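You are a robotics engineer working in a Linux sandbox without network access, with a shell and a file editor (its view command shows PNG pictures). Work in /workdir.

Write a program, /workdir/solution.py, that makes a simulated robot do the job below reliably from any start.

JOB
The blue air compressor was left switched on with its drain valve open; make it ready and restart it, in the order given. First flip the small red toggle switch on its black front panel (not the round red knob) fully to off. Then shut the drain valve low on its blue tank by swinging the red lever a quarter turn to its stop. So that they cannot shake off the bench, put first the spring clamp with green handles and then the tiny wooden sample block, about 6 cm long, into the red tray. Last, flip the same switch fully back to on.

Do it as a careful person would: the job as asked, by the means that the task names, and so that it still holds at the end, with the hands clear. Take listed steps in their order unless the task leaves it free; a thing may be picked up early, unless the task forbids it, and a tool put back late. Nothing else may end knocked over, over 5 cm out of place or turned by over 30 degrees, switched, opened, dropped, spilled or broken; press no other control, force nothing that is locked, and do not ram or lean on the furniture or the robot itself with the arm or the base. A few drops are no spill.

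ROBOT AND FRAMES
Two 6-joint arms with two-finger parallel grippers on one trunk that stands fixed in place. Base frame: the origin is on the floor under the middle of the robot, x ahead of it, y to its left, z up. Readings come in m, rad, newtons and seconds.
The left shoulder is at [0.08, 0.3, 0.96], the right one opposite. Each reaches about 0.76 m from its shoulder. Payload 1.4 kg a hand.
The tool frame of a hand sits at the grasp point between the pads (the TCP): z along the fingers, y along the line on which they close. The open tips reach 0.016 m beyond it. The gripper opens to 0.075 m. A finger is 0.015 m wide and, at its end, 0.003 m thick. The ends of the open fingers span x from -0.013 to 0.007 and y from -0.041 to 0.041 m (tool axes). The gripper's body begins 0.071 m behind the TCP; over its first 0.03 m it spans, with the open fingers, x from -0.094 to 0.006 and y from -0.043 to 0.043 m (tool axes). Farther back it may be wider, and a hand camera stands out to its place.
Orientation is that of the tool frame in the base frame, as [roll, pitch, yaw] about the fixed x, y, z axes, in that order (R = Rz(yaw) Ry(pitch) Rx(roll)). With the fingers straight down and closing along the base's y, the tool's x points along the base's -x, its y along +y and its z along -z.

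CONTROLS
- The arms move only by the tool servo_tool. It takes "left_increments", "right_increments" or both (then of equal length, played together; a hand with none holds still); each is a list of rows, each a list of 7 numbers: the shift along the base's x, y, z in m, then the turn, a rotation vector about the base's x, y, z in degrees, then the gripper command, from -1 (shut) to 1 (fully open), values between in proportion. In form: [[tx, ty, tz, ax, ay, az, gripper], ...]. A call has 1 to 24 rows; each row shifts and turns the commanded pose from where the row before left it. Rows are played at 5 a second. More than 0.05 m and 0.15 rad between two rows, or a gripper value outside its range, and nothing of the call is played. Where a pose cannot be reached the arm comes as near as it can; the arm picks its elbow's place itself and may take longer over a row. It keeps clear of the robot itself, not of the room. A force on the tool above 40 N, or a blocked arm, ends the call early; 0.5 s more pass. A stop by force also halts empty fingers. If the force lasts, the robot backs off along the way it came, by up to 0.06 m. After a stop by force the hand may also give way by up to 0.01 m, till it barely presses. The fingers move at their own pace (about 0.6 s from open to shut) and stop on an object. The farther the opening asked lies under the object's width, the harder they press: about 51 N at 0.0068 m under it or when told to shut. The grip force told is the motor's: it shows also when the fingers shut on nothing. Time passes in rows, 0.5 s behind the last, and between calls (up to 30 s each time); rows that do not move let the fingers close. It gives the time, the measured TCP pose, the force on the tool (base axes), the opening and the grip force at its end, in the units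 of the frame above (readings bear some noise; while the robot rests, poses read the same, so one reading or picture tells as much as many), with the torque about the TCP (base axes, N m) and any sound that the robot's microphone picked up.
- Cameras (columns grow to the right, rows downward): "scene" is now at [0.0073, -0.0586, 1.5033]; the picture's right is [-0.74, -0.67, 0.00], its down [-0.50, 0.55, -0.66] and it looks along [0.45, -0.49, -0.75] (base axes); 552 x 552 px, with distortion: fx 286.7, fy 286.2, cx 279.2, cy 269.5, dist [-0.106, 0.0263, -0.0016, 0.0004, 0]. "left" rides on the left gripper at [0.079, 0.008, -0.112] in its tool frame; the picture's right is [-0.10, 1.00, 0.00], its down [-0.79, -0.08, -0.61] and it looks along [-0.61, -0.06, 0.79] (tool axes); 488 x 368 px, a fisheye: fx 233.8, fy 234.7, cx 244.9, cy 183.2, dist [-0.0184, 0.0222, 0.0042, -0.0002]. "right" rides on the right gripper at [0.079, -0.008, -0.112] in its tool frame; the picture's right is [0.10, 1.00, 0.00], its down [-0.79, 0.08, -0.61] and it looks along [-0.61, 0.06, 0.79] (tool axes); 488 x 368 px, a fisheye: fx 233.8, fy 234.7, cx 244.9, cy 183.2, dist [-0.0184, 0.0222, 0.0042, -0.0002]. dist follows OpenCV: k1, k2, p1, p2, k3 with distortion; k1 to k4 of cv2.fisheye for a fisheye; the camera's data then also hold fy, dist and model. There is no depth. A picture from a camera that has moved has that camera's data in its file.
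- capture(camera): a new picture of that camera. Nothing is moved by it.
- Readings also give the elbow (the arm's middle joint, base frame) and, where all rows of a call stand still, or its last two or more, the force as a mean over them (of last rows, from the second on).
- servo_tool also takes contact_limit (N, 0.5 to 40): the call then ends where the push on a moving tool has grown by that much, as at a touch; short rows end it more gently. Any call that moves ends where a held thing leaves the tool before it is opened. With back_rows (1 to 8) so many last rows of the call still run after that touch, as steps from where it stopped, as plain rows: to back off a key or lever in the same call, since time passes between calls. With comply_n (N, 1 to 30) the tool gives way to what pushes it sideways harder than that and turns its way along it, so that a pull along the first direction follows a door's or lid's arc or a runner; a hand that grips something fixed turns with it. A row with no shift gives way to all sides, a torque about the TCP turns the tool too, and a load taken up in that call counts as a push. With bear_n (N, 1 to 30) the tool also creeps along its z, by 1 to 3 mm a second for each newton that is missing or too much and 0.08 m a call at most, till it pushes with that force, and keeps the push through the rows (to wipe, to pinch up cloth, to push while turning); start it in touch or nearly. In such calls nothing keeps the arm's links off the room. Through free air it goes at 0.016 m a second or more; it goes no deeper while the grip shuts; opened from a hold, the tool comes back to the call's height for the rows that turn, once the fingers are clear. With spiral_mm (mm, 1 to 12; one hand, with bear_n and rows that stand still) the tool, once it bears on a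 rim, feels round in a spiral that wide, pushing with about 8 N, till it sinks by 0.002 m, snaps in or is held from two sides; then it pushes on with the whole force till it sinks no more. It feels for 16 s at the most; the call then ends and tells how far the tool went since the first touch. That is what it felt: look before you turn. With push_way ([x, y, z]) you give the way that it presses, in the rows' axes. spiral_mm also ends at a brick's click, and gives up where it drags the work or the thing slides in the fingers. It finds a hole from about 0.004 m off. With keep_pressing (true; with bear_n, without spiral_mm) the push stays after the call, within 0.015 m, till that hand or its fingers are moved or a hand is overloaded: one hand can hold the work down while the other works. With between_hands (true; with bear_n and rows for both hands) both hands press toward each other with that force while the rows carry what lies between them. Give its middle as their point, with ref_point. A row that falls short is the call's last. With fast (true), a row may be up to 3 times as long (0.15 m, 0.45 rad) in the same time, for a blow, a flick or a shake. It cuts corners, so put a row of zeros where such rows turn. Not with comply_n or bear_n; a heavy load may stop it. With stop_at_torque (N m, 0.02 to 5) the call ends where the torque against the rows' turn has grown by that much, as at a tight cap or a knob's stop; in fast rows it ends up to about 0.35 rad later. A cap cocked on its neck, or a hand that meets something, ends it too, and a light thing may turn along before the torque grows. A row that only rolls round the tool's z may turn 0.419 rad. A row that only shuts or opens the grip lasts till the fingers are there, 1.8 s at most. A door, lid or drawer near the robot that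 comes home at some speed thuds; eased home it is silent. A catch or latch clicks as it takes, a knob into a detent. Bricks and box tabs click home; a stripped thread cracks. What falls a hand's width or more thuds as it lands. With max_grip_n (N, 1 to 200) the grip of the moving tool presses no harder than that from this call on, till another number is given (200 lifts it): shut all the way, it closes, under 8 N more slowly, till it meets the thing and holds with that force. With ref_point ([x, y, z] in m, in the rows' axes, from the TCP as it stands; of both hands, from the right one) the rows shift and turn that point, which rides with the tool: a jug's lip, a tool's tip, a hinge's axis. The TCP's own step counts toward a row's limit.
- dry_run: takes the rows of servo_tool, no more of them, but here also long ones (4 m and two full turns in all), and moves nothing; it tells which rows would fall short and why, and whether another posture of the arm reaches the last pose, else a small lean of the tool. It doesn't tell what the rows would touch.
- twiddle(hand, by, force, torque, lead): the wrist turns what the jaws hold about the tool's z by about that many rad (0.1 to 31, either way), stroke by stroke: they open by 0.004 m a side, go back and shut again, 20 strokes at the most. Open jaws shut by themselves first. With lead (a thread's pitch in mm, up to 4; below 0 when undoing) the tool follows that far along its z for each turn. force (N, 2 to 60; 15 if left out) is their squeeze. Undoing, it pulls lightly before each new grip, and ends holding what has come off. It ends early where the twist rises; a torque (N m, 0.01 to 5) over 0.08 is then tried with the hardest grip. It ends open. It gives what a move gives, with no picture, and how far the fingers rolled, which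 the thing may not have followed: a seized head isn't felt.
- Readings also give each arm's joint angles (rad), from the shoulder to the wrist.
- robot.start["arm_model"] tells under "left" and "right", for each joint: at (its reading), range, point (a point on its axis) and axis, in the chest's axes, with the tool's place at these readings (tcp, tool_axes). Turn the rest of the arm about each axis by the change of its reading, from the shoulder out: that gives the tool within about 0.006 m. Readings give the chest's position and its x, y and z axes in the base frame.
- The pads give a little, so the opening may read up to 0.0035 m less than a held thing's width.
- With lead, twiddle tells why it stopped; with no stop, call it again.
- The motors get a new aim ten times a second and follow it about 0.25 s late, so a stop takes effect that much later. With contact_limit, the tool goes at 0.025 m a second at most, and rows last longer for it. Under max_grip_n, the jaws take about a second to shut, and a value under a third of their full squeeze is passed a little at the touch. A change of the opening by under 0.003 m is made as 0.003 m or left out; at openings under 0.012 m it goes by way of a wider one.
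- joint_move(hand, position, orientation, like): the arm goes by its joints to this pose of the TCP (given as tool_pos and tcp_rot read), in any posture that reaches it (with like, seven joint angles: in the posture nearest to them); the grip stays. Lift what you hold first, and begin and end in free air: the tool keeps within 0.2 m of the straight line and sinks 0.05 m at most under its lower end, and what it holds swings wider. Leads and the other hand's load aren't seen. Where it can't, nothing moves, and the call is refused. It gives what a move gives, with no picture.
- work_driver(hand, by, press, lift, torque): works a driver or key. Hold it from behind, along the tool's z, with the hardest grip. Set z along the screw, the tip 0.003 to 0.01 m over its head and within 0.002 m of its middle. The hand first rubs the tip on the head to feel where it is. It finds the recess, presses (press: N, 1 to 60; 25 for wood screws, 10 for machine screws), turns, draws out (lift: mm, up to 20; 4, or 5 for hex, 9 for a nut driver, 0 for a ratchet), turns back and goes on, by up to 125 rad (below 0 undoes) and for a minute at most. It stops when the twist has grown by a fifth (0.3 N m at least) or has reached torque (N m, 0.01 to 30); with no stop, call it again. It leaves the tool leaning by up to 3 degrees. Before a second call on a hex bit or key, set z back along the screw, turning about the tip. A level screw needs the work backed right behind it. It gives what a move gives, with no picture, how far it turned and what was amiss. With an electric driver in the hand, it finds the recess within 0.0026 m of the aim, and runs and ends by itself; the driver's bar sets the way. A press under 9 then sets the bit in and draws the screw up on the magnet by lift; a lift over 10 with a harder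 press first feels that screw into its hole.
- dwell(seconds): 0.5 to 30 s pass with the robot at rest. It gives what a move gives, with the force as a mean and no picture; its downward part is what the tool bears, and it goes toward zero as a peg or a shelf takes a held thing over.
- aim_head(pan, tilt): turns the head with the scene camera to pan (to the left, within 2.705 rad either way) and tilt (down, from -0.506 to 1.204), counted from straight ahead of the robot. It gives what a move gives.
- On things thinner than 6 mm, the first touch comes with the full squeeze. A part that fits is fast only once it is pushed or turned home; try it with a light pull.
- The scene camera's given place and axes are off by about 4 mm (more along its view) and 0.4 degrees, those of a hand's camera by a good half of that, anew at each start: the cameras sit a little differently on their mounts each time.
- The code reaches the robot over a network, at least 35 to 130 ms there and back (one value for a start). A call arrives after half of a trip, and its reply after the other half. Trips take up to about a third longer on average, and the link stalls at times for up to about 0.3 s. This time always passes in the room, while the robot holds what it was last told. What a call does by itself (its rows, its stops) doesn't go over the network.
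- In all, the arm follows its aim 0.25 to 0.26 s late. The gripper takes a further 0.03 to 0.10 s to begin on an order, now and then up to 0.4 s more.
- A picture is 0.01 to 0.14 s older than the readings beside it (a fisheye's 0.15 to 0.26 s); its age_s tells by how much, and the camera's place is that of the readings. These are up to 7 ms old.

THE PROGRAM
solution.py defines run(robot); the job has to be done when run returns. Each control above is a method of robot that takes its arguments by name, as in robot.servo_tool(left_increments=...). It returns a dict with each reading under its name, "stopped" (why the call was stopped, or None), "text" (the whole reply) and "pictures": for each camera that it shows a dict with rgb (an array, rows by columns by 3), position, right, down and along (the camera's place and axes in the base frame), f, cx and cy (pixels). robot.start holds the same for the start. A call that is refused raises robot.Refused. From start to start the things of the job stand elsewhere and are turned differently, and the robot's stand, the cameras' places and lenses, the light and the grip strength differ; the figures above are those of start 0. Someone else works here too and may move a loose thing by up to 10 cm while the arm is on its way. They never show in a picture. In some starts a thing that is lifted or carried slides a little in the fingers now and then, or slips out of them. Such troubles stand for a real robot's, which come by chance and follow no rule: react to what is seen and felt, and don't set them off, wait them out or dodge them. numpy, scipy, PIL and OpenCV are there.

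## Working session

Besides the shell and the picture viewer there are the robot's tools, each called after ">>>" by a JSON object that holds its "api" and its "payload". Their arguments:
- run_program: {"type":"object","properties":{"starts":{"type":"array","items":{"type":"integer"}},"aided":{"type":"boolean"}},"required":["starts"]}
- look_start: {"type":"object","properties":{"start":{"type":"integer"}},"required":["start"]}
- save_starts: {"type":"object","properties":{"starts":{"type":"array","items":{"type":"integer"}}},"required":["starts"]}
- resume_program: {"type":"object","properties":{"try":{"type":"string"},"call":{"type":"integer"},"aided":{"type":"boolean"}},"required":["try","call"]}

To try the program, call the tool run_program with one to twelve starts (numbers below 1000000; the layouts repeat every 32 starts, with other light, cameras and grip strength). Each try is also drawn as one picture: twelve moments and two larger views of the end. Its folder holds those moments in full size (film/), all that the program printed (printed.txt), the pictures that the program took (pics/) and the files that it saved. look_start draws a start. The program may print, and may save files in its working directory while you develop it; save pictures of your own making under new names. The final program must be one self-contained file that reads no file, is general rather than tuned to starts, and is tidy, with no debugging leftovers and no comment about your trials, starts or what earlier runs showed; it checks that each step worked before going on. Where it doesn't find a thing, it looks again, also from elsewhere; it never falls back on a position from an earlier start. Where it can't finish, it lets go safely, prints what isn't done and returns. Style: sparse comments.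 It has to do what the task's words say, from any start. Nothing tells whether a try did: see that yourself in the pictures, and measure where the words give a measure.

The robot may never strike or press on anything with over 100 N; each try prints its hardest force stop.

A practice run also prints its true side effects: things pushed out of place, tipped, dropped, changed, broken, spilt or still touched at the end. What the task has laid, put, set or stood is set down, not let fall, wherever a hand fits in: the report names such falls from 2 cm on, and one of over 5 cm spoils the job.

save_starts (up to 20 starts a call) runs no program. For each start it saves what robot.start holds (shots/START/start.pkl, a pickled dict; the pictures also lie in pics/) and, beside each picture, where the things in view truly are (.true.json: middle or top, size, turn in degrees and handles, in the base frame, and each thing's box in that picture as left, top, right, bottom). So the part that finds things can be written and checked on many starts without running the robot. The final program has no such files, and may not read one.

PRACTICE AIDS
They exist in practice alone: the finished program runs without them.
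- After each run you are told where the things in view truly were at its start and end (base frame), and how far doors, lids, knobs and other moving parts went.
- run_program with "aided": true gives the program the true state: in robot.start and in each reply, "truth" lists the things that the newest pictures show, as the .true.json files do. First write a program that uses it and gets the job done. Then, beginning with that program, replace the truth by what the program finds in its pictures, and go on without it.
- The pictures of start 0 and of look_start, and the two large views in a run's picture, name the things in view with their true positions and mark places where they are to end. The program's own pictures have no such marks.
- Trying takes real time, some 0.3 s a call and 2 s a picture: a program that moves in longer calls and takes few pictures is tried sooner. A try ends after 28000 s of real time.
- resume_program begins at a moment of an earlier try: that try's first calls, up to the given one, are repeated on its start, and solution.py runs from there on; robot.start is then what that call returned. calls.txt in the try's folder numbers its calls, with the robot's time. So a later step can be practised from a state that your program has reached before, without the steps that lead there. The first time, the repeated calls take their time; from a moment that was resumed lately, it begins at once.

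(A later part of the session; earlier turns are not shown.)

```bash
cd /workdir; cat dev/parts/00_head.py dev/parts/10_kin.py dev/parts/20_shapes.py
```

```text
"""Switch the compressor off, shut its drain valve, clear clamp and block into the tray, switch it on."""
import copy
import itertools
from typing import NamedTuple

import cv2
import numpy as np
from scipy.optimize import least_squares
from scipy.spatial.transform import Rotation

UP = np.array([0.0, 0.0, 1.0])
DEG = np.pi / 180
BENCH = 0.88


def rot(axis, angle):
    """Rotation matrices about a base axis (0, 1, 2) for an array of angles."""
    angle = np.asarray(angle, float)
    c, s = np.cos(angle), np.sin(angle)
    i, j = (axis + 1) % 3, (axis + 2) % 3
    R = np.zeros(angle.shape + (3, 3))
    R[..., axis, axis] = 1
    R[..., i, i], R[..., i, j], R[..., j, i], R[..., j, j] = c, -s, s, c
    return R


def apply(R, v):
    return np.einsum('...ij,...j->...i', R, v)


def wrap(a, period=2 * np.pi):
    return (a + period / 2) % period - period / 2


LEVEL = rot(1, np.pi / 2)


def tool_rot(yaw, pitch, roll=0.0):
    """Fingers along `yaw`, `pitch` below the horizon; at roll 0 the camera is under them."""
    return rot(2, yaw) @ rot(1, pitch) @ LEVEL @ rot(2, roll)


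class Chain:
    """Closed-form kinematics. Angles: pan, shoulder, elbow, wrist pitch, wrist yaw, roll."""

    def __init__(self, model, chest):
        moving = [i for i, (lo, hi) in enumerate(model['range']) if hi > lo]
        point = np.array(model['point'])[moving] + chest
        axis = np.array(model['axis'])[moving]
        tcp, R = np.array(model['tcp']) + chest, np.array(model['tool_axes']).T
        wrist = point[5] + axis[5] * ((point[4] - point[5]) @ axis[5])
        self.base = np.r_[point[0, :2], point[1, 2]]
        self.links = np.linalg.norm(np.diff([self.base, *point[1:4], wrist], axis=0), axis=1)
        self.offset = R.T @ (tcp - wrist)
        q = self.ik(tcp, R)[0]
        side = rot(2, q[0])[:, 1]
        own = [UP, side, side, side, (rot(2, q[0]) @ rot(1, q[1:4].sum()))[:, 0], R[:, 2]]
        sign = np.sign((axis * own).sum(1))
        span = np.array(model['range'])[moving] - np.array(model['at'])[moving][:, None]
        self.low, self.high = np.sort(q[:, None] + sign[:, None] * span, axis=1).T
        self.low[2] = 0.0

    def ik(self, p, R):
        """Joint angles, and how far the pose lies beyond the stretched arm."""
        a1, a2, a3, a4 = self.links
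        w = p - apply(R, self.offset) - self.base
        pan = np.arctan2(w[..., 1], w[..., 0])
        M = rot(2, -pan) @ R
        lean = np.arctan2(M[..., 0, 2], M[..., 2, 2]) % (2 * np.pi)
        yaw = -np.arcsin(np.clip(M[..., 1, 2], -1, 1))
        roll = np.arctan2(M[..., 1, 0], M[..., 1, 1])
        r = np.hypot(w[..., 0], w[..., 1]) - a1 - a4 * np.sin(lean)
        h = w[..., 2] - a4 * np.cos(lean)
        d = np.hypot(r, h)
        elbow = np.arccos(np.clip((d * d - a2 * a2 - a3 * a3) / (2 * a2 * a3), -1, 1))
        shoulder = np.arctan2(r, h) - np.arctan2(a3 * np.sin(elbow), a2 + a3 * np.cos(elbow))
        return np.stack([pan, shoulder, elbow, lean - shoulder - elbow, yaw, roll], -1), d - a2 - a3

    def joints(self, q):
        """Places of shoulder, elbow and the two wrist joints."""
        lean = np.cumsum(q[..., 1:4], -1)
        r = self.links[0] + np.cumsum(self.links[1:] * np.sin(lean), -1)
        h = np.cumsum(self.links[1:] * np.cos(lean), -1)
        r = np.concatenate([np.full_like(r[..., :1], self.links[0]), r], -1)
        h = np.concatenate([np.zeros_like(h[..., :1]), h], -1)
        return self.base + np.stack([r * np.cos(q[..., :1]), r * np.sin(q[..., :1]), h], -1)

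    def fk(self, q):
        R = rot(2, q[..., 0]) @ rot(1, q[..., 1:4].sum(-1)) @ rot(0, q[..., 4]) @ rot(2, q[..., 5])
        return self.joints(q)[..., 3, :] + apply(R, self.offset), R


# Shapes: lists of (colour channel, corners of a convex part), nearest part first. Heights count from the bench top.

def box(x, y, z):
    return np.array(list(itertools.product(x, y, z)), float)


def prism(outline, heights):
    return np.array([(x, y, z) for x, y in outline for z in heights], float)


def ring(x, y, z, radius, n=20):
    t = np.arange(n) * 2 * np.pi / n
    return np.stack([np.full(n, x), y + radius * np.cos(t), z + radius * np.sin(t)], -1)


def rounded(hx, hy, radius):
    return [(sx * (hx - radius + radius * np.cos(t)), sy * (hy - radius + radius * np.sin(t)))
            for sx in (-1, 1) for sy in (-1, 1) for t in np.linspace(0, np.pi / 2, 4)]


def placed(points, pose):
    return points @ rot(2, pose[2]).T + [pose[0], pose[1], BENCH]


def shifted(p, R, old, new):
    """A hand pose that keeps its place to a thing which goes from one pose to another."""
    turn = rot(2, new[2] - old[2])
    return apply(turn, p - [*old[:2], 0]) + [*new[:2], 0], turn @ R


# The compressor's frame lies under the middle of its panel, x into it. The switch's angle counts upward,
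# the lever's from shut (pointing right) to open (upright).
SWITCH_PIVOT = np.array([0.0, -0.09, 0.178])
VALVE_PIVOT = np.array([-0.008, -0.06, 0.052])
SWITCH_THROW = 24 * DEG
PADDLE = box((-0.025, -0.0035), (-0.0068, 0.0068), (-0.0035, 0.0035))
LEVER = box((-0.0039, 0.0039), (-0.0432, 0.0048), (-0.0062, 0.0062))
KNOB = np.vstack([ring(0, 0, 0.178, 0.019), ring(-0.006, 0, 0.178, 0.019),
                  box((-0.02, 0), (-0.002, 0.002), (-0.0187, 0.0187)) @ rot(0, 45 * DEG).T + [0, 0, 0.178]])
GAUGES = [ring(-0.0112, y, 0.2402, 0.0203) for y in (-0.06, 0.06)]
HOUSING = np.array([(x, y, z + 0.2225) for x in (0.006, 0.144) for y, z in rounded(0.123, 0.0605, 0.01)])
TANK_X, TANK_Z, TANK_R, TANK_HALF, TANK_CAP = 0.079, 0.091, 0.0606, 0.1187, 0.0525
TANK = np.array([(TANK_X + TANK_R * np.cos(b) * np.cos(a), side * (TANK_HALF + TANK_CAP * np.sin(b)),
                  TANK_Z + TANK_R * np.cos(b) * np.sin(a))
                 for side in (-1, 1) for b in np.linspace(0, 1.45, 7) for a in np.arange(32) * np.pi / 16])


def compressor_shape(switch, lever):
    return [('red', PADDLE @ rot(1, switch).T + SWITCH_PIVOT), ('red', LEVER @ rot(0, -lever).T + VALVE_PIVOT),
            ('red', KNOB), ('bright', GAUGES[0]), ('bright', GAUGES[1]), (None, HOUSING), ('blue', TANK)]


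class Thing(NamedTuple):
    name: str
    shape: list
    known_by: int  # how many of its parts it is recognised by
    period: float  # the turn after which it looks the same
    pixel: float  # how finely it is searched for
    grips: tuple = ()  # (place along its x, heading of the jaws, width)


TRAY_HALF, TRAY_FLOOR_HALF, TRAY_TOP, TRAY_FLOOR = (0.1237, 0.0886), (0.1173, 0.0831), 0.06, 0.004
TRAY = Thing('tray', [('red', np.vstack([prism(rounded(*TRAY_HALF, 0.016), (TRAY_TOP - 0.005, TRAY_TOP)),
                                         prism(rounded(*TRAY_FLOOR_HALF, 0.012), (0.0,))]))], 1, np.pi, 0.006)
TIMBER = Thing('timber', [('brown', box((-0.08, 0.08), (-0.019, 0.019), (0, 0.089)))], 1, np.pi, 0.005)

# The clamp's frame lies at its pivot, x toward the jaws. It is taken by the head, where a squeeze cannot open it.
HEAD = prism([(x, s * y) for x, y in ((-0.001, 0.019), (0.037, 0.022), (0.062, 0.008)) for s in (-1, 1)], (0.001, 0.019))
HANDLE = prism([(0, 0.010), (0, 0.020), (-0.086, 0.035), (-0.085, 0.043)], (0.002, 0.018))
CLAMP = Thing('clamp', [('dark', HEAD), ('green', HANDLE), ('green', HANDLE * [1, -1, 1])], 3, 2 * np.pi, 0.004,
              ((0.013, 0.0, 0.041),))


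def block(length, width, height):
    top = box((-length / 2, length / 2), (-width / 2, width / 2), (height,))
    return Thing('block', [('pale', top), ('shade', np.vstack([top, top * [1, 1, 0]]))], 1, np.pi, 0.003,
                 ((0.0, 0.0, width), (0.0, np.pi / 2, length)))


# After a fall the block may lie on its edge or stand on its end.
FORMS = {'clamp': [CLAMP], 'block': [block(0.06, 0.03, 0.019), block(0.06, 0.019, 0.03), block(0.03, 0.019, 0.06)]}

TIP = np.array([0.0, 0.0, 0.016])


def hand_parts(opening):
    """Convex parts of a hand in its tool frame: two fingers, body, motor, camera, camera bracket."""
    stations = ((0.016, -0.010, 0.003), (-0.005, -0.022, 0.006), (-0.055, -0.08, 0.022), (-0.085, -0.08, 0.022))
    finger = np.vstack([box((back, 0.007), (opening / 2, opening / 2 + thick), (z,)) for z, back, thick in stations])
    return [finger, finger * [1, -1, 1], box((-0.094, 0.006), (-0.045, 0.045), (-0.1, -0.071)),
            box((-0.072, -0.016), (-0.028, 0.028), (-0.18, -0.1)), box((0.074, 0.102), (-0.018, 0.018), (-0.138, -0.11)),
            box((-0.016, 0.074), (-0.008, 0.008), (-0.13, -0.12))]
```

```bash
cd /workdir; cat dev/parts/30_vision.py
```

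```text
# Vision: shapes are laid over a picture and moved until their outlines sit on colour edges.

class View:
    """A picture with its camera. `hidden` marks the pixels that cannot show the bench."""

    def __init__(self, picture):
        self.rgb = picture['rgb']
        self.p = np.array(picture['position'], float)
        self.R = Rotation.from_matrix(np.array([picture[k] for k in ('right', 'down', 'along')]).T).as_matrix()
        self.f, self.c = np.array([picture['f'], picture['fy']]), np.array([picture['cx'], picture['cy']])
        self.k, self.fisheye = np.array(picture['dist'], float), picture['model'] == 'fisheye'
        self.hidden = np.zeros(self.rgb.shape[:2], np.uint8)
        self.maps = colour_maps(self.rgb)
        if self.fisheye:
            v, u = np.indices(self.hidden.shape)
            radius = np.hypot(u - self.c[0], v - self.c[1]).astype(int)
            lit = np.bincount(radius.ravel(), self.rgb.max(2).ravel()) / np.maximum(np.bincount(radius.ravel()), 1)
            self.hidden[radius > np.nonzero(lit > 25)[0].max(initial=0) - 10] = 1

    def project(self, points):
        Q, k = (points - self.p) @ self.R, self.k
        if self.fisheye:
            r = np.hypot(Q[..., 0], Q[..., 1]) + 1e-12
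            t = np.minimum(np.arctan2(r, Q[..., 2]), 1.7)
            return Q[..., :2] * (t * np.polyval([*k[::-1], 1], t * t) / r)[..., None] * self.f + self.c
        x, y = np.moveaxis(Q[..., :2] / np.maximum(Q[..., 2:], 1e-3), -1, 0)
        r2 = np.minimum(x * x + y * y, 4.0)
        g = 1 + r2 * (k[0] + r2 * (k[1] + r2 * k[4]))
        return np.stack([x * g + 2 * k[2] * x * y + k[3] * (r2 + 2 * x * x),
                         y * g + k[2] * (r2 + 2 * y * y) + 2 * k[3] * x * y], -1) * self.f + self.c

    def moved(self, p, R):
        view = copy.copy(self)
        view.p, view.R = p, R
        return view

    def cover(self, mask, points, margin):
        uv = np.clip(self.project(points), -3000, 3000).astype(np.int32)
        hull = cv2.convexHull(uv)
        cv2.fillConvexPoly(mask, hull, 1)
        cv2.polylines(mask, [hull], True, 1, 2 * margin + 1)

    def without(self, parts, margin):
        """The same view with these convex parts hidden."""
        view = copy.copy(self)
        view.hidden = self.hidden.copy()
        for corners in parts:
            view.cover(view.hidden, corners, margin)
        return view

    def onto_level(self, points, z):
        ray = points - self.p
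        return (self.p + ray * ((z - self.p[2]) / np.minimum(ray[..., 2], -1e-6))[..., None])[..., :2]


def colour_maps(rgb):
    """Channels scaled so that a step of 1 is a clear edge of the thing they are named for."""
    r, g, b = np.moveaxis(cv2.GaussianBlur(rgb.astype(np.float32), (0, 0), 0.7), -1, 0)
    total = r + g + b + 30
    light = np.log(total)
    return {'red': np.clip(np.minimum(r - 2 * g + b, r - b) / total, 0, None) / 0.11,
            'green': np.clip(np.minimum(g - r, g - b) / total + 0.04, 0, None) / 0.09,
            'blue': np.clip(np.minimum(b - r, 2 * (g - r)) / total + 0.04, 0, None) / 0.12,
            'bright': light / 0.5, 'dark': -np.log(r + 15) / 0.35, 'pale': np.log(b + 10) / 0.12,
            'shade': -light / 0.2, 'brown': np.log((r + 10) / (b + 10) / total ** 0.5) / 0.3}


def sample(image, uv, outside=0.0):
    flat = uv.reshape(-1, uv.shape[-2], 2).astype(np.float32)
    return cv2.remap(image, flat[..., 0], flat[..., 1], cv2.INTER_LINEAR, borderValue=outside).reshape(uv.shape[:-1])


def inside(polygon, points):
    edge = np.roll(polygon, -1, 0) - polygon
    rel = points[:, None] - polygon
    return (edge[:, 0] * rel[..., 1] - edge[:, 1] * rel[..., 0] > 0).all(1)


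class Outline:
    """Points along the silhouettes of a shape's parts, each a mix of two corners."""

    def __init__(self, view, shape, step):
        corners = np.vstack([c for _, c in shape])
        axis = corners.mean(0) - view.p
        axis /= np.linalg.norm(axis)
        across = np.cross(axis, view.R[:, 1])
        across /= -np.linalg.norm(across)
        ray = corners - view.p
        flat = ray @ np.stack([across, np.cross(axis, across)], -1) / np.maximum(ray @ axis, 1e-3)[:, None]
        uv = view.project(corners)
        pieces, fronts, first = [], [], 0
        for part, (channel, own) in enumerate(shape):
            a = first + cv2.convexHull(flat[first:first + len(own)].astype(np.float32), returnPoints=False)[:, 0]
            b, first = np.roll(a, -1), first + len(own)
            ends = np.r_[0, np.cumsum(np.linalg.norm(uv[a] - uv[b], axis=1) + 1e-6)]
            n = int(np.clip(ends[-1] / step, 12, 120))
            at = (np.arange(n) + 0.5) * ends[-1] / n
            k = np.searchsorted(ends, at) - 1
            t = (at - ends[k]) / np.diff(ends)[k]
            points = corners[a[k]] + t[:, None] * (corners[b[k]] - corners[a[k]]) - view.p
            points = points @ np.stack([across, np.cross(axis, across)], -1) / np.maximum(points @ axis, 1e-3)[:, None]
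            points += 0.02 * (points - flat[a].mean(0)) * (1 if channel != 'shade' else -1)
            keep = np.full(n, channel is not None)
            for front in fronts:
                keep &= ~inside(front, points)
            fronts.append(flat[a])
            pieces.append((np.full(n, part)[keep], a[k][keep], b[k][keep], t[keep]))
        self.part, self.a, self.b, self.t = map(np.concatenate, zip(*pieces))
        self.channels = [channel for channel, _ in shape]

    def points(self, shape, ahead=0.0):
        corners = np.vstack([c for _, c in shape])
        return corners[self.a] + (self.t + ahead)[:, None] * (corners[self.b] - corners[self.a])

    def drawn(self, shape, project):
        """Places and outward normals."""
        uv = project(self.points(shape))
        d = project(self.points(shape, 0.01)) - uv
        return uv, np.stack([d[:, 1], -d[:, 0]], -1) / (np.linalg.norm(d, axis=1, keepdims=True) + 1e-12)

    def read(self, maps, uv):
        """Each point's own channel at uv (points, n, 2)."""
        values = np.zeros(uv.shape[:-1], np.float32)
        for part in np.unique(self.part):
            values[self.part == part] = sample(maps[self.channels[part]], uv[self.part == part])
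        return values

    def contrast(self, maps, hidden, uv, normal, gap):
        """How clear the edge is (-1 to 1) and whether it is in sight, at uv (points, n, 2)."""
        inner, outer = uv - gap * normal[:, None], uv + gap * normal[:, None]
        seen = sample(hidden.astype(np.float32), uv, 1.0) < 0.01
        return np.clip(self.read(maps, inner) - self.read(maps, outer), -1, 1) * seen, seen


def at_pose(shape, pose):
    return [(channel, placed(corners, pose)) for channel, corners in shape]


def blurred(maps, shape, sigma):
    return {c: cv2.GaussianBlur(maps[c], (0, 0), sigma) for c, _ in shape if c}


def grid(reach, step):
    line = np.arange(-int(reach / step), int(reach / step) + 1) * step
    return np.stack(np.meshgrid(line, line), -1).reshape(-1, 2).astype(float)


def match(view, shape):
    """Per part: the mean clearness of its outline in sight, and the share of the outline that is in sight."""
    outline = Outline(view, shape, 3)
    uv, normal = outline.drawn(shape, view.project)
    value, seen = outline.contrast(view.maps, view.hidden, uv[:, None], normal, 2.0)
    total, count, sight = (np.bincount(outline.part, w, len(shape)) for w in (value[:, 0], None, seen[:, 0]))
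    return total / np.maximum(sight, 1), sight / np.maximum(count, 1)


def likeness(view, shape, least_sight):
    """How well a shape fits all round: half its outline's mean clearness, half that of the worst stretch."""
    outline = Outline(view, shape, 1.5)
    uv, normal = outline.drawn(shape, view.project)
    value, seen = (a[:, 0] for a in outline.contrast(view.maps, view.hidden, uv[:, None], normal, 2.0))
    if seen.mean() < least_sight:
        return 0.0
    value = value[seen]
    window = np.ones(len(value) // 7 + 1)
    return (value.mean() + np.convolve(np.tile(value, 2), window / len(window), 'valid').min()) / 2


def refine(model, x, mean, sigma, reaches=(7, 5, 3, 2)):
    """Fits x to the edges nearby; model(x) gives (view, shape), and x has a prior (mean, sigma)."""
    x, mean, sigma = (np.array(v, float) for v in (x, mean, sigma))
    for reach in reaches:
        view, shape = model(x)
        outline = Outline(view, shape, 3)
        uv, normal = outline.drawn(shape, view.project)
        along = np.arange(-reach, reach + 0.1, 0.5)
        probes = uv[:, None] + along[:, None] * normal[:, None]
        drop = outline.read(view.maps, probes - normal[:, None]) - outline.read(view.maps, probes + normal[:, None])
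        best = np.clip((drop * np.exp(-0.5 * (along / reach) ** 2)).argmax(1), 1, len(along) - 2)
        before, peak, after = (drop[np.arange(len(uv)), best + i] for i in (-1, 0, 1))
        offset = along[best] + np.clip(0.25 * (before - after) / np.minimum(before - 2 * peak + after, -1e-6), -0.5, 0.5)
        weight = np.clip(peak / 0.5 - 0.3, 0, 1) * (sample(view.hidden.astype(np.float32), probes, 1.0).max(1) < 0.01)
        J = np.zeros((len(uv), len(x)))
        for i, nudge in enumerate(np.eye(len(x)) * 1e-4):
            moved_view, moved = model(x + nudge)
            J[:, i] = ((moved_view.project(outline.points(moved)) - uv) * normal).sum(1) / 1e-4
        step = np.zeros(len(x))
        for scale in (reach, reach / 2, reach / 3, reach / 3):
            w = weight * 0.2 / (1 + ((offset - J @ step) / scale) ** 2) ** 2
            step = np.linalg.solve(J.T @ (w[:, None] * J) + np.diag(sigma ** -2), J.T @ (w * offset) + (mean - x) / sigma ** 2)
        x = x + step
    return x


def search(view, shape, centre, reach, yaws, cell=0.09, pixel=0.003, keep=3):
    """Likely poses (x, y, yaw) of a shape on the bench within `reach` of `centre`, best first."""
    corners = np.vstack([c for _, c in shape])
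    level = BENCH + corners[:, 2].mean()
    n = int((reach + cell + 2 * np.abs(corners[:, :2]).max()) / pixel)
    floor = grid(n, 1) * pixel + centre
    source = view.project(np.c_[floor, np.full(len(floor), level)]).reshape(2 * n + 1, -1, 2)
    maps = blurred({c: sample(view.maps[c], source) for c, _ in shape if c}, shape, 0.8)
    hidden = sample(view.hidden.astype(np.float32), source, 1.0)
    tiles = 2 * int(np.ceil(reach / (2 * cell) - 0.5)) + 1
    shifts, found = grid(reach / tiles / pixel + 0.5, 1), []
    for middle in centre + grid(tiles // 2, 1) * 2 * reach / tiles:
        for yaw in yaws:
            posed = at_pose(shape, (*middle, yaw))
            outline = Outline(view, posed, 0.008 * view.f[0] / np.linalg.norm(np.r_[middle, level] - view.p))
            uv, normal = outline.drawn(posed, lambda P: (view.onto_level(P, level) - centre) / pixel + n)
            value, seen = outline.contrast(maps, hidden, uv[:, None] + shifts, -normal, 1.3)
            score = value.sum(0) / np.maximum(seen.sum(0), 0.8 * len(uv))
            found.append((score.max(), (*(middle + shifts[score.argmax()] * pixel), yaw)))
    poses = []
    for _, pose in sorted(found, reverse=True):
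        if len(poses) < keep and all(np.hypot(pose[0] - p[0], pose[1] - p[1]) > 0.02 or
                                     abs(wrap(pose[2] - p[2])) > 0.6 for p in poses):
            poses.append(np.array(pose))
    return poses


def align(views, error, doubt, shape):
    """The joint error with which a shape of known place roughly covers its image; views(error) gives the View."""
    view, shifts, best = views(error), grid(54, 3), (-np.inf,)
    maps = blurred(view.maps, shape, 2.0)
    for roll, ahead in itertools.product((-4 * DEG, 0, 4 * DEG), (-0.015, 0, 0.015)):
        trial = view.moved(view.p + ahead * view.R[:, 2], view.R @ rot(2, roll))
        outline = Outline(trial, shape, 5)
        uv, normal = outline.drawn(shape, trial.project)
        value = outline.contrast(maps, view.hidden, uv[:, None] + shifts, normal, 3.0)[0]
        k = value.mean(0).argmax()
        if value[:, k].mean() > best[0]:
            clear = value[:, k] > 0.3
            best = value[:, k].mean(), outline.points(shape)[clear], uv[clear] + shifts[k]
    _, points, uv = best
    return least_squares(lambda x: np.r_[0.1 * (views(x).project(points) - uv).ravel(), (x - error) / doubt],
                         error, x_scale=0.01).x


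def redness(view, shape, part):
    """Sum over a part's image of how far it is red rather than not."""
    mask = np.zeros_like(view.hidden)
    view.cover(mask, shape[part][1], 0)
    return (np.minimum(view.maps['red'][(mask > 0) & (view.hidden == 0)], 1) - 0.5).sum()


def woody(view, corners):
    """Whether the face with these corners has the colour of light wood."""
    uv = view.project((corners + corners.mean(0)) / 2)
    r, g, b = (sample(view.rgb[..., k].astype(np.float32), uv).mean() for k in range(3))
    return r > 0.92 * max(g, b) and r + g + b > 0.7 * np.percentile(view.rgb.sum(2)[view.hidden == 0], 75)


def rating(view, thing, pose):
    face = at_pose(thing.shape[:thing.known_by], pose)
    if thing.name == 'block' and not woody(view, face[0][1]):
        return 0.0
    return likeness(view, face, 0.25 if thing is TRAY and view.fisheye else 0.55)


def candidates(view, thing, centre, reach, cell):
    yaws = np.arange(0, thing.period, 10 * DEG)
    return search(view, thing.shape[:thing.known_by], centre, reach, yaws, cell, thing.pixel, 8 if reach > 0.2 else 4)


def fitted(view, shape, pose):
    return refine(lambda x: (view, at_pose(shape, x)), pose, pose, (0.05, 0.05, 0.5), (4, 3, 2, 2))


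def find_compressor(view, shape):
    """Its pose, looked for around the bluest spots of the picture, or None."""
    floor = grid(1.2, 0.02)
    blue = cv2.GaussianBlur(np.minimum(view.maps['blue'], 1) * (view.hidden == 0), (0, 0), 5)
    blue = sample(blue, view.project(np.c_[floor, np.full(len(floor), BENCH + TANK_Z)]))
    for _ in range(4):
        seed = floor[blue.argmax()]
        blue[np.linalg.norm(floor - seed, axis=1) < 0.2] = 0
        yaws = np.arctan2(seed[1], seed[0]) + np.arange(-56, 57, 8) * DEG
        poses = search(view, shape, seed * (1 - 0.08 / max(np.hypot(*seed), 0.1)), 0.13, yaws, 0.05, 0.005, 3)
        for pose in (fitted(view, shape, pose) for pose in poses):
            clear, sight = match(view, at_pose(shape, pose))
            if clear @ sight > 4:
                return pose
    return None
```

```bash
cd /workdir; cat dev/parts/40_room.py dev/parts/50_arm.py dev/parts/60_world.py
```

```text
# Clearance: a hand is a cloud of points, a thing on the bench a few boxes (x, y, z ranges in its own frame).

PADDLE_BOX = ((-0.025, 0.0), (-0.097, -0.083), (0.164, 0.192))
LEVER_BOX = ((-0.012, 0.03), (-0.105, -0.05), (0.04, 0.096))
BOXES = {
    'compressor': [((0.0, 0.15), (-0.125, 0.125), (0.16, 0.37)), ((-0.012, 0.0), (-0.082, 0.082), (0.22, 0.262)),
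                   ((-0.022, 0.0), (-0.02, 0.02), (0.158, 0.198)), ((-0.03, 0.0), (0.08, 0.12), (0.15, 0.2)),
                   ((0.019, 0.14), (-0.172, 0.172), (0.0, 0.16)), ((0.006, 0.15), (-0.132, -0.104), (0.0, 0.028)),
                   PADDLE_BOX, LEVER_BOX],
    'tray': [((-0.124, 0.124), sorted((s * 0.081, s * 0.089)), (0.0, TRAY_TOP)) for s in (-1, 1)] +
            [(sorted((s * 0.115, s * 0.124)), (-0.089, 0.089), (0.0, TRAY_TOP)) for s in (-1, 1)],
    'timber': [((-0.08, 0.08), (-0.019, 0.019), (0.0, 0.089))],
    'clamp': [((-0.03, 0.062), (-0.024, 0.024), (0.0, 0.02)), ((-0.087, -0.03), (-0.044, 0.044), (0.0, 0.02))],
    'block': [((-0.03, 0.03), (-0.015, 0.015), (0.0, 0.019))]}
# Unknown things are taken to be low where the work is done, and tall to either side of it.
CLUTTER = 0.06
BOXES['compressor'] += [((-0.6, 0.2), sorted((s * 0.43, s * 1.2)), (0.0, 0.16)) for s in (-1, 1)]
LINK_RADIUS = 0.05
HOVER = 0.1


def lattice(corners, step=0.025):
    """Points over the faces of the box around these corners."""
    low, high = corners.min(0), corners.max(0)
    points = box(*(np.linspace(a, b, int((b - a) / step) + 2) for a, b in zip(low, high)))
    return points[(np.isclose(points, low) | np.isclose(points, high)).any(1)]


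def hand_points(opening):
    """The points of the fingers, and those of the rest of the hand."""
    finger, _, *rest = hand_parts(opening)
    stations = finger.reshape(4, 4, 3)
    rings = np.vstack([np.linspace(a, b, 4, endpoint=False) for a, b in zip(stations[:2], stations[1:])])
    finger = np.vstack([rings.reshape(-1, 3), (rings[:, 1] + rings[:, 3]) / 2])
    return np.vstack([finger, finger * [1, -1, 1]]), np.vstack([lattice(part) for part in rest])


def distance(points, poses, without=()):
    """From each point to the nearest box of the things at these poses."""
    nearest = np.full(points.shape[:-1], 1.0, np.float32)
    for name, pose in poses.items():
        if name in without:
            continue
        x, y, z = np.moveaxis(((points - [*pose[:2], BENCH]) @ rot(2, pose[2])).astype(np.float32), -1, 0)
        for ranges in BOXES[name]:
            if ranges not in without:
                dx, dy, dz = (np.maximum(low - v, v - high) for v, (low, high) in zip((x, y, z), ranges))
                outside = np.sqrt(np.maximum(dx, 0) ** 2 + np.maximum(dy, 0) ** 2 + np.maximum(dz, 0) ** 2)
                nearest = np.minimum(nearest, outside + np.minimum(np.maximum(np.maximum(dx, dy), dz), 0))
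    return nearest


def carried(points, p, R):
    return p[..., None, :] + points @ np.swapaxes(R, -1, -2)


def short(value, wanted):
    """By what share a value falls short of what is wanted, squared."""
    return np.maximum(1 - value / wanted, 0) ** 2


class Trouble(Exception):
    """A step cannot be done."""


class Arm:
    """One arm. `read` holds its joint readings; `error`, which the hand camera measures, makes them true."""

    FRICTION = np.array([4, 14, 8, 6, 5, 3]) * 1e-3
    STIFFNESS = np.array([80, 80, 80, 10, 10, 10])
    DOUBT = np.array([12, 15, 20, 45, 35, 35]) * 1e-3

    def __init__(self, robot, side):
        self.robot, self.side, self.sign = robot, side, 1 if side == 'left' else -1
        self.chain = Chain(robot.start['arm_model'][side], np.array(robot.start['chest position']))
        self.error, self.grip = np.zeros(6), 1.0
        self.load, self.origin = [], None  # the parts of a held thing in the tool frame, and where it was taken
        self.note(robot.start)
        self.aim, self.adrift = self.read.copy(), False
        self.drag = np.array([-self.FRICTION, self.FRICTION])  # how far each joint trails its aim, either way
        view, (p, R) = View(robot.start['pictures'][side]), self.pose()
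        self.camera = view.moved(R.T @ (view.p - p), R.T @ view.R)

    def note(self, reply):
        R = Rotation.from_euler('xyz', reply[self.side + '_tcp_rot']).as_matrix()
        self.read = self.chain.ik(np.array(reply[self.side + '_tool_pos']), R)[0]
        self.width, self.reply = reply[self.side + '_width'], reply
        self.force = np.array(reply[self.side + '_ft_force'])  # dev

    @property
    def q(self):
        return self.read + self.error

    def pose(self):
        return self.chain.fk(self.q)

    def solve(self, p, R):
        """Joint angles for poses, and the angle that is left to the nearest joint limit."""
        q, beyond = self.chain.ik(p, R)
        spare = np.minimum(q - self.error - self.chain.low - [0, 0, 0.25, 0, 0, 0], self.chain.high - q + self.error)
        return q, np.where(beyond > 0, -1.0, spare.min(-1))

    def raised(self, q, height):
        """The shoulder alone lifts the hand: nearly straight up, and within reach from any posture."""
        radius = np.linalg.norm((self.chain.fk(q)[0] - self.chain.base)[..., :2], axis=-1) - self.chain.links[0]
        return q - (height / radius)[..., None] * np.eye(6)[1]

    def gaps(self, q, opening, poses, without=()):
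        """Distance of fingers and of the rest to the things' boxes, and the height of the rest over the bench."""
        p, R = self.chain.fk(q)
        fingers, rest = hand_points(opening)
        fingers, rest = carried(np.vstack([fingers, *self.load]), p, R), carried(rest, p, R)
        joints = self.chain.joints(q)
        links = np.stack([joints[..., 1, :] * (1 - t) + joints[..., 2, :] * t for t in (0.0, 0.4, 0.7, 1.0)] +
                         [joints[..., 3, :] + 0.01 * UP], -2)
        return (distance(fingers, poses, without).min(-1),
                np.minimum(distance(rest, poses, without).min(-1), distance(links, poses, without).min(-1) - LINK_RADIUS),
                np.minimum(rest[..., 2].min(-1), links[..., 2].min(-1) - LINK_RADIUS) - BENCH)

    def between(self, knots, step):
        """Joint angles along a path, the TCP going about `step` from one to the next."""
        out = [knots[0]]
        for a, b in zip(knots[:-1], knots[1:]):
            p, R = self.chain.fk(np.linspace(a, b, 9))
            turns = Rotation.from_matrix(R[1:] @ np.swapaxes(R[:-1], 1, 2)).magnitude()
            length = 8 * max(np.linalg.norm(np.diff(p, axis=0), axis=1).max(), 0.3 * turns.max())
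            out += list(np.linspace(a, b, int(length / step) + 2)[1:])
        return np.array(out)

    def play(self, aims, step=0.035, **options):
        """Leads the motors' aim through these readings. False if the robot stopped on the way."""
        aims = np.clip(aims, self.chain.low + [0.01, 0.01, 0.15, 0.01, 0.01, 0.01], self.chain.high - 0.01)
        p, R = self.chain.fk(self.between([self.aim, *aims], step))
        turns = Rotation.from_matrix(R[1:] @ np.swapaxes(R[:-1], 1, 2)).as_rotvec(degrees=True)
        rows = np.c_[np.diff(p, axis=0), turns, np.full(len(turns), self.grip)]
        for part in np.array_split(rows, (len(rows) + 23) // 24):
            reply = self.robot.servo_tool(**{self.side + '_increments': part.tolist()}, **options)
            self.note(reply)
            if reply['stopped']:
                self.aim, self.adrift = self.read.copy(), True
                trace('STOPPED', reply['stopped'])  # dev
                return False
        self.aim = aims[-1]
        return True

    def go(self, *path, step=0.035, within=None):
        """Moves through true joint angles, each aimed ahead by what friction holds it back. False if it is blocked."""
        path = np.array(path) - self.error
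        goal = self.chain.fk(path[-1])
        for attempt in range(5 if within else 1):
            start, lead, aims = self.read, self.aim - self.read, []
            for a, b in zip([start, *path], path):
                lead = np.select([b - a > 0.002, b - a < -0.002],
                                 [np.maximum(lead, self.drag[1]), np.minimum(lead, self.drag[0])], lead)
                aims += [a + lead, b + lead]
            if not self.play(aims, step):
                return False
            lag, moved = self.aim - self.read, self.read - start
            p, R = self.chain.fk(self.read)
            miss = np.linalg.norm(p - goal[0]), Rotation.from_matrix(R @ goal[1].T).magnitude()
            trace('  go', self.side[0], attempt, np.round((p - goal[0]) * 1000, 1), '%.1f deg' % (miss[1] / DEG), 'moved', np.round(moved * 1000), 'lag', np.round(lag * 1000), level=2)  # dev
            if (np.abs(lag) > 0.045 + self.FRICTION).any():
                trace('BLOCKED')  # dev
                self.play([self.read])
                return False
            if len(path) == 1 and np.abs(moved).max() < 0.4:
                self.drag += 0.5 * (lag - self.drag) * (np.outer([-1, 1], moved) > 0.003)
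            if within and miss[0] < within and miss[1] < 12 * within:
                break
            path = path[-1:]
        return True

    def press(self, force):
        """Pushes with the fingertips by setting each joint's aim off as far as its stiffness asks."""
        p, R = self.chain.fk(self.read + np.vstack([np.zeros(6), 1e-5 * np.eye(6)]))
        tips = p + R @ TIP
        self.play([self.read + (tips[1:] - tips[0]) / 1e-5 @ force / self.STIFFNESS], step=0.02)

    def recover(self):
        """After a stop the motors' aim is not known; a move by the joints, in free air, sets it anew."""
        if self.adrift:
            keys = {'position': '_tool_pos', 'orientation': '_tcp_rot', 'like': '_joint angles'}
            try:
                reply = self.robot.joint_move(hand=self.side, **{k: self.reply[self.side + v] for k, v in keys.items()})
            except self.robot.Refused:
                return
            self.aim, self.adrift = self.read.copy(), False
            self.note(reply)

    def draw_back(self, way):
        p, R = self.pose()
        self.go(self.solve(p - way * R[:, 2], R)[0], step=0.02)

    def set_grip(self, width):
        self.grip = float(np.clip(2 * width / 0.075 - 1, -1, 1))

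    def open_to(self, width, **options):
        self.set_grip(width)
        self.play([self.aim], **options)

    def travel(self, goal, poses, within=None):
        """Goes to `goal` over the things on the bench, raising both ends of the way as much as is needed."""
        self.recover()
        start, routes = self.q, []
        for up, down in itertools.product((0.0, 0.05, 0.12, 0.22), repeat=2):
            a, b = self.raised(start, up), self.raised(goal, down)
            for fold in (0.0, 0.5):
                middle = (a + b) / 2 + fold * np.array([0, -1.0, 0.8, 0, 0, 0])
                knots = [start] + [a] * (up > 0) + [middle] * (fold > 0) + [b] * (down > 0) + [goal]
                if (np.array(knots[1:-1]).reshape(-1, 6) > self.chain.high - 0.03).any():
                    continue
                q = self.between(knots, 0.02)
                fingers, rest, height = self.gaps(q, self.width, poses)
                p, R = self.chain.fk(q)
                tips = carried(np.vstack([TIP, *self.load]), p, R)[..., 2].min(-1) - BENCH
                away = np.minimum(*(np.linalg.norm((p - end)[:, :2], axis=1) for end in p[[0, -1]]))
                gap = np.minimum(np.minimum(fingers, rest), np.where(away > 0.03, np.minimum(tips, height) - CLUTTER, 1))
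                routes.append((short(gap, 0.045).sum() + 0.004 * len(q), gap.min() - min(gap[0], gap[-1], 0.02), knots))
        _, margin, knots = min(routes, key=lambda route: route[0] + 100 * (route[1] < -0.008))
        trace(' travel', self.side, len(knots), 'cost %.2f margin %.3f' % (_, margin), level=2)  # dev
        if margin < -0.008:
            raise Trouble('no free way for the %s arm' % self.side)
        if not self.go(*knots[1:], within=within):
            raise Trouble('the %s arm was stopped on its way' % self.side)

    def views(self, view):
        """A picture of the hand camera as a function that gives its View for any joint angles."""
        view = view.moved(self.camera.p, self.camera.R).without(hand_parts(self.width)[:3] + self.load, 4)

        def at(q):
            p, R = self.chain.fk(q)
            return view.moved(p + R @ view.p, R @ view.R)
        return at

    def look(self):
        """A new picture, as a function that gives its View for any joint error."""
        self.note(self.robot.dwell(seconds=0.5))
        at, read = self.views(View(self.robot.capture(camera=self.side)['pictures'][self.side])), self.read
        return lambda error: at(read + error)

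    def vantage(self, q, shape, poses):
        """Joint angles that hover near `q` and bring as much of a shape into sight as can be."""
        (p, R), at = self.chain.fk(q), self.views(self.camera)
        shift, height = np.array(list(itertools.product((-0.03, 0.0, 0.03, 0.06, 0.09), (HOVER, HOVER + 0.03)))).T
        q, spare = self.solve(p + np.outer(shift, R[:, 0] * [1, 1, 0]) / np.hypot(*R[:2, 0]), R)
        q = self.raised(q, height)
        fingers, rest, height_of_rest = self.gaps(q, 0.075, poses)
        sight = [np.mean([match(view.moved(view.p + [*off, 0], view.R), shape)[1] for off in grid(0.02, 0.02)[::2]])
                 for view in map(at, q)]
        cost = 2 * height + np.abs(shift) / 2 + 2 * short(np.minimum(fingers, rest), 0.035) + (spare < 0.04) * 10
        return q[(cost + short(height_of_rest, CLUTTER) - sight).argmin()]

    def hidden_in(self, view):
        joints = self.chain.joints(self.q)
        cube = box(*[(-0.048, 0.048)] * 3) @ rot(2, self.q[0]).T
        links = np.vstack([np.linspace(a, b, 6) for a, b in zip(joints[:-1], joints[1:])])[:, None] + cube
        parts = [*links, *(carried(part, *self.pose()) for part in hand_parts(self.width))]
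        return view.without([part for part in parts if ((part - view.p) @ view.R[:, 2]).min() > 0.05], 4)


class World:
    """What is known of the bench: poses (x, y, yaw) of its things and the angles of switch and lever."""

    def __init__(self, robot):
        self.robot, self.arms = robot, [Arm(robot, side) for side in ('left', 'right')]
        self.poses, self.forms, self.angles = {}, {}, np.array([SWITCH_THROW, np.pi / 2])
        self.refuted = []  # places where the head camera saw a thing and the hand camera did not
        self.eye = View(robot.start['pictures']['scene'])
        self.centre = self.eye.onto_level(self.eye.p + self.eye.R[:, 2], BENCH)

    def rest(self, arm):
        """A posture high up and off to the side of the work."""
        dx, dy = self.centre - arm.chain.base[:2]
        return np.array([np.clip(np.arctan2(dy, dx) + arm.sign * 70 * DEG, -1.6, 1.6), -0.5, 1.75, 0.55, 0, 0])

    def wake(self):
        for arm in self.arms:
            p, R = arm.pose()
            lifted = arm.solve(p + np.linspace(0, max(BENCH + 0.1 - p[2], 0), 3)[1:, None] * UP, R)[0]
            arm.go(*lifted, arm.raised(lifted[-1], 0.12), np.r_[arm.q[0], self.rest(arm)[1:]], self.rest(arm))

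    def employ(self, arm):
        """Parks all arms but this one."""
        for other in self.arms:
            if other is not arm and np.abs(other.q - self.rest(other)).max() > 0.25:
                other.travel(self.rest(other), self.poses)

    def overview(self, spot):
        """A picture of the head camera, aimed at a spot on the bench."""
        self.robot.aim_head(pan=float(np.arctan2(spot[1], spot[0])),
                            tilt=float(min(np.arctan2(self.eye.p[2] - BENCH, np.hypot(*spot)), 1.2)))
        self.robot.dwell(seconds=0.5)
        view = View(self.robot.capture(camera='scene')['pictures']['scene'])
        for arm in self.arms:
            view = arm.hidden_in(view)
        return view

    def survey(self):
        """Finds compressor and tray with the head camera, and the timber that stands in the way."""
        first = self.centre
        for turn in (0.0, 0.3, -0.3, 0.7, -0.7, 1.2, -1.2):
            self.centre = rot(2, turn)[:2, :2] @ first
            self.employ(None)
            pose = find_compressor(self.overview(self.centre), compressor_shape(*self.angles))
            if pose is None:
                continue
            self.poses['compressor'], self.centre = pose, placed(np.array([-0.26, -0.03, 0]), pose)[:2]
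            self.employ(None)
            view = self.overview(rot(2, turn / 2)[:2, :2] @ self.centre)
            self.poses['compressor'] = fitted(view, compressor_shape(*self.angles), pose)
            if self.spot(view, [TRAY], 0.5):
                self.spot(view, [TIMBER], 0.5)
                for forms in FORMS.values():
                    self.spot(view, forms, 0.55)
                return
        raise Trouble('compressor and tray were not found')

    def keep(self, thing, pose):
        self.forms[thing.name], self.poses[thing.name] = thing, pose

    def others(self, name):
        """The parts of the things on the bench but this one."""
        shapes = {key: thing.shape for key, thing in self.forms.items() if key != name}
        shapes['compressor'] = [(None, HOUSING), (None, TANK)]
        return [placed(corners, self.poses[key]) for key in shapes.keys() & self.poses for _, corners in shapes[key]]

    def in_tray(self, places, slack=0.0):
        x, y, yaw = self.poses['tray']
        return (np.abs((places[..., :2] - [x, y]) @ rot(2, yaw)[:2, :2]) - slack < TRAY_FLOOR_HALF).all(-1)

    def floor(self, pose):
        return TRAY_FLOOR * self.in_tray(pose)

    def spot(self, view, forms, least, not_at=()):
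        """Looks for a thing all over the work place in a picture of the head camera."""
        name, found = forms[0].name, [(0.0, 0.0, None, None)]
        areas = [(view.without(self.others(name) if name != 'tray' else [], 1), self.centre, 0.36)]
        if forms[0].grips:
            areas.append((view, self.poses['tray'][:2], 0.12))
        for rank, thing in enumerate(forms):
            for part, centre, reach in areas:
                for pose in candidates(part, thing, centre, reach, 0.12):
                    pose = fitted(part, thing.shape, pose)
                    if all(np.hypot(*(pose - p)[:2]) > 0.03 for p in not_at) and (part is not view or self.in_tray(pose)):
                        score = rating(part, thing, pose)
                        far = max(np.hypot(*(pose[:2] - self.centre)) - 0.2, 0)
                        found.append((score - far - 0.1 * (rank > 0) if score > least else 0.0, score, thing, pose))
            if max(entry[0] for entry in found) > 0.7:
                break
        merit, score, thing, pose = max(found, key=lambda entry: entry[0])
        trace('spot', name, np.round(sorted((f[0] for f in found), reverse=True)[:4], 2), versus(name, pose))  # dev
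        if merit > 0:
            self.keep(thing, pose)
            snap(view, [at_pose(thing.shape, pose)], name)  # dev
        return merit > 0

    def look_down(self, arm, forms, near, reach=0.13):
        """Looks for a thing with the hand camera, and measures the arm's error by it and by the tray."""
        views, error, name = arm.look(), arm.error, forms[0].name
        tray, anchored = at_pose(TRAY.shape, self.poses['tray']), False
        if name != 'tray' and match(views(error), tray)[1][0] > 0.35:
            trial = align(views, error, arm.DOUBT, tray)
            trial = refine(lambda x: (views(x), tray), trial, error, arm.DOUBT, (10, 6, 4, 3))
            anchored = match(views(trial), tray)[0][0] > 0.75
            error = trial if anchored else error
        best = (0.0,)
        for thing in forms:
            def model(x, shape=thing.shape):
                return views(x[:6]), at_pose(shape, x[6:])
            for pose in [near, *candidates(views(error), thing, near[:2], reach, 0.045)]:
                guess = np.r_[error, pose]
                x = refine(model, guess, guess, np.r_[arm.DOUBT / (1 + anchored), 0.05, 0.05, 0.5], (10, 7, 5, 3, 2))
                best = max(best, (rating(views(x[:6]), thing, x[6:]), thing, x, model), key=lambda entry: entry[0])
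            if best[0] > 0.7:
                break
        if best[0] < 0.45:
            trace('look', name, 'NOT SEEN %.2f' % best[0]); snap(views(error), [tray], 'miss')  # dev
            return False
        score, thing, x, model = best
        x[8] = near[2] + wrap(x[8] - near[2], thing.period)
        if not anchored and np.hypot(*(x[6:8] - near[:2])) < 0.03 and abs(x[8] - near[2]) < 0.15:
            x = refine(model, x, np.r_[error, near], np.r_[arm.DOUBT, 0.004, 0.004, 0.04], (5, 4, 3, 2))
        trace('look', name, arm.side, '%.2f' % score, 'anchored' * bool(anchored), np.round(x[:6] * 1000), 'dp', np.round((arm.chain.fk(arm.read + x[:6])[0] - arm.chain.fk(arm.read)[0]) * 1000), 'change', np.round((x[6:] - near) * [1000, 1000, 57]), versus(name, x[6:]))  # dev
        snap(model(x)[0], [model(x)[1], tray], name)  # dev
        arm.error = x[:6]
        self.keep(thing, x[6:])
        return True

    def look_at_panel(self, arm):
        """Measures the arm's error against the compressor, and reads switch and lever."""
        views, guess = arm.look(), np.r_[0.8 * arm.error, self.poses['compressor'], self.angles]
        doubt = np.r_[arm.DOUBT, 0.002, 0.002, 0.02, 0.4, 0.4]

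        def model(x):
            return views(x[:6]), at_pose(compressor_shape(*x[9:]), x[6:9])
        x = np.r_[align(views, arm.error, arm.DOUBT, model(guess)[1]), guess[6:]]
        x = refine(model, x, guess, doubt, (8, 6, 4))
        for part, control in enumerate((SWITCH, VALVE)):
            trials = [np.r_[x[:9 + part], angle, x[10 + part:]] for angle in np.linspace(*control.ends, 13)]
            x = max(trials, key=lambda trial: redness(*model(trial), part))
        guess[9:] = x[9:]
        x = refine(model, x, guess, doubt, (5, 4, 3, 2))
        clear, sight = match(*model(x))
        snap(model(x)[0], [model(x)[1]], 'panel')  # dev
        trace('panel', arm.side, np.round(x[:6] * 1000), 'dp', np.round((arm.chain.fk(arm.read + x[:6])[0] - arm.chain.fk(arm.read)[0]) * 1000), 'angles', np.round(x[9:] / DEG, 1), 'true', now('compressor switch'), now('tank drain valve'), np.round(clear, 1), np.round(sight[:2], 1))  # dev
        if clear @ sight < 1.2:
            return np.zeros(2, bool)
        read = (clear[:2] > 0.55) & (sight[:2] > 0.4)
        arm.error, self.poses['compressor'], self.angles = x[:6], x[6:9], np.where(read, x[9:], self.angles)
        return read
```

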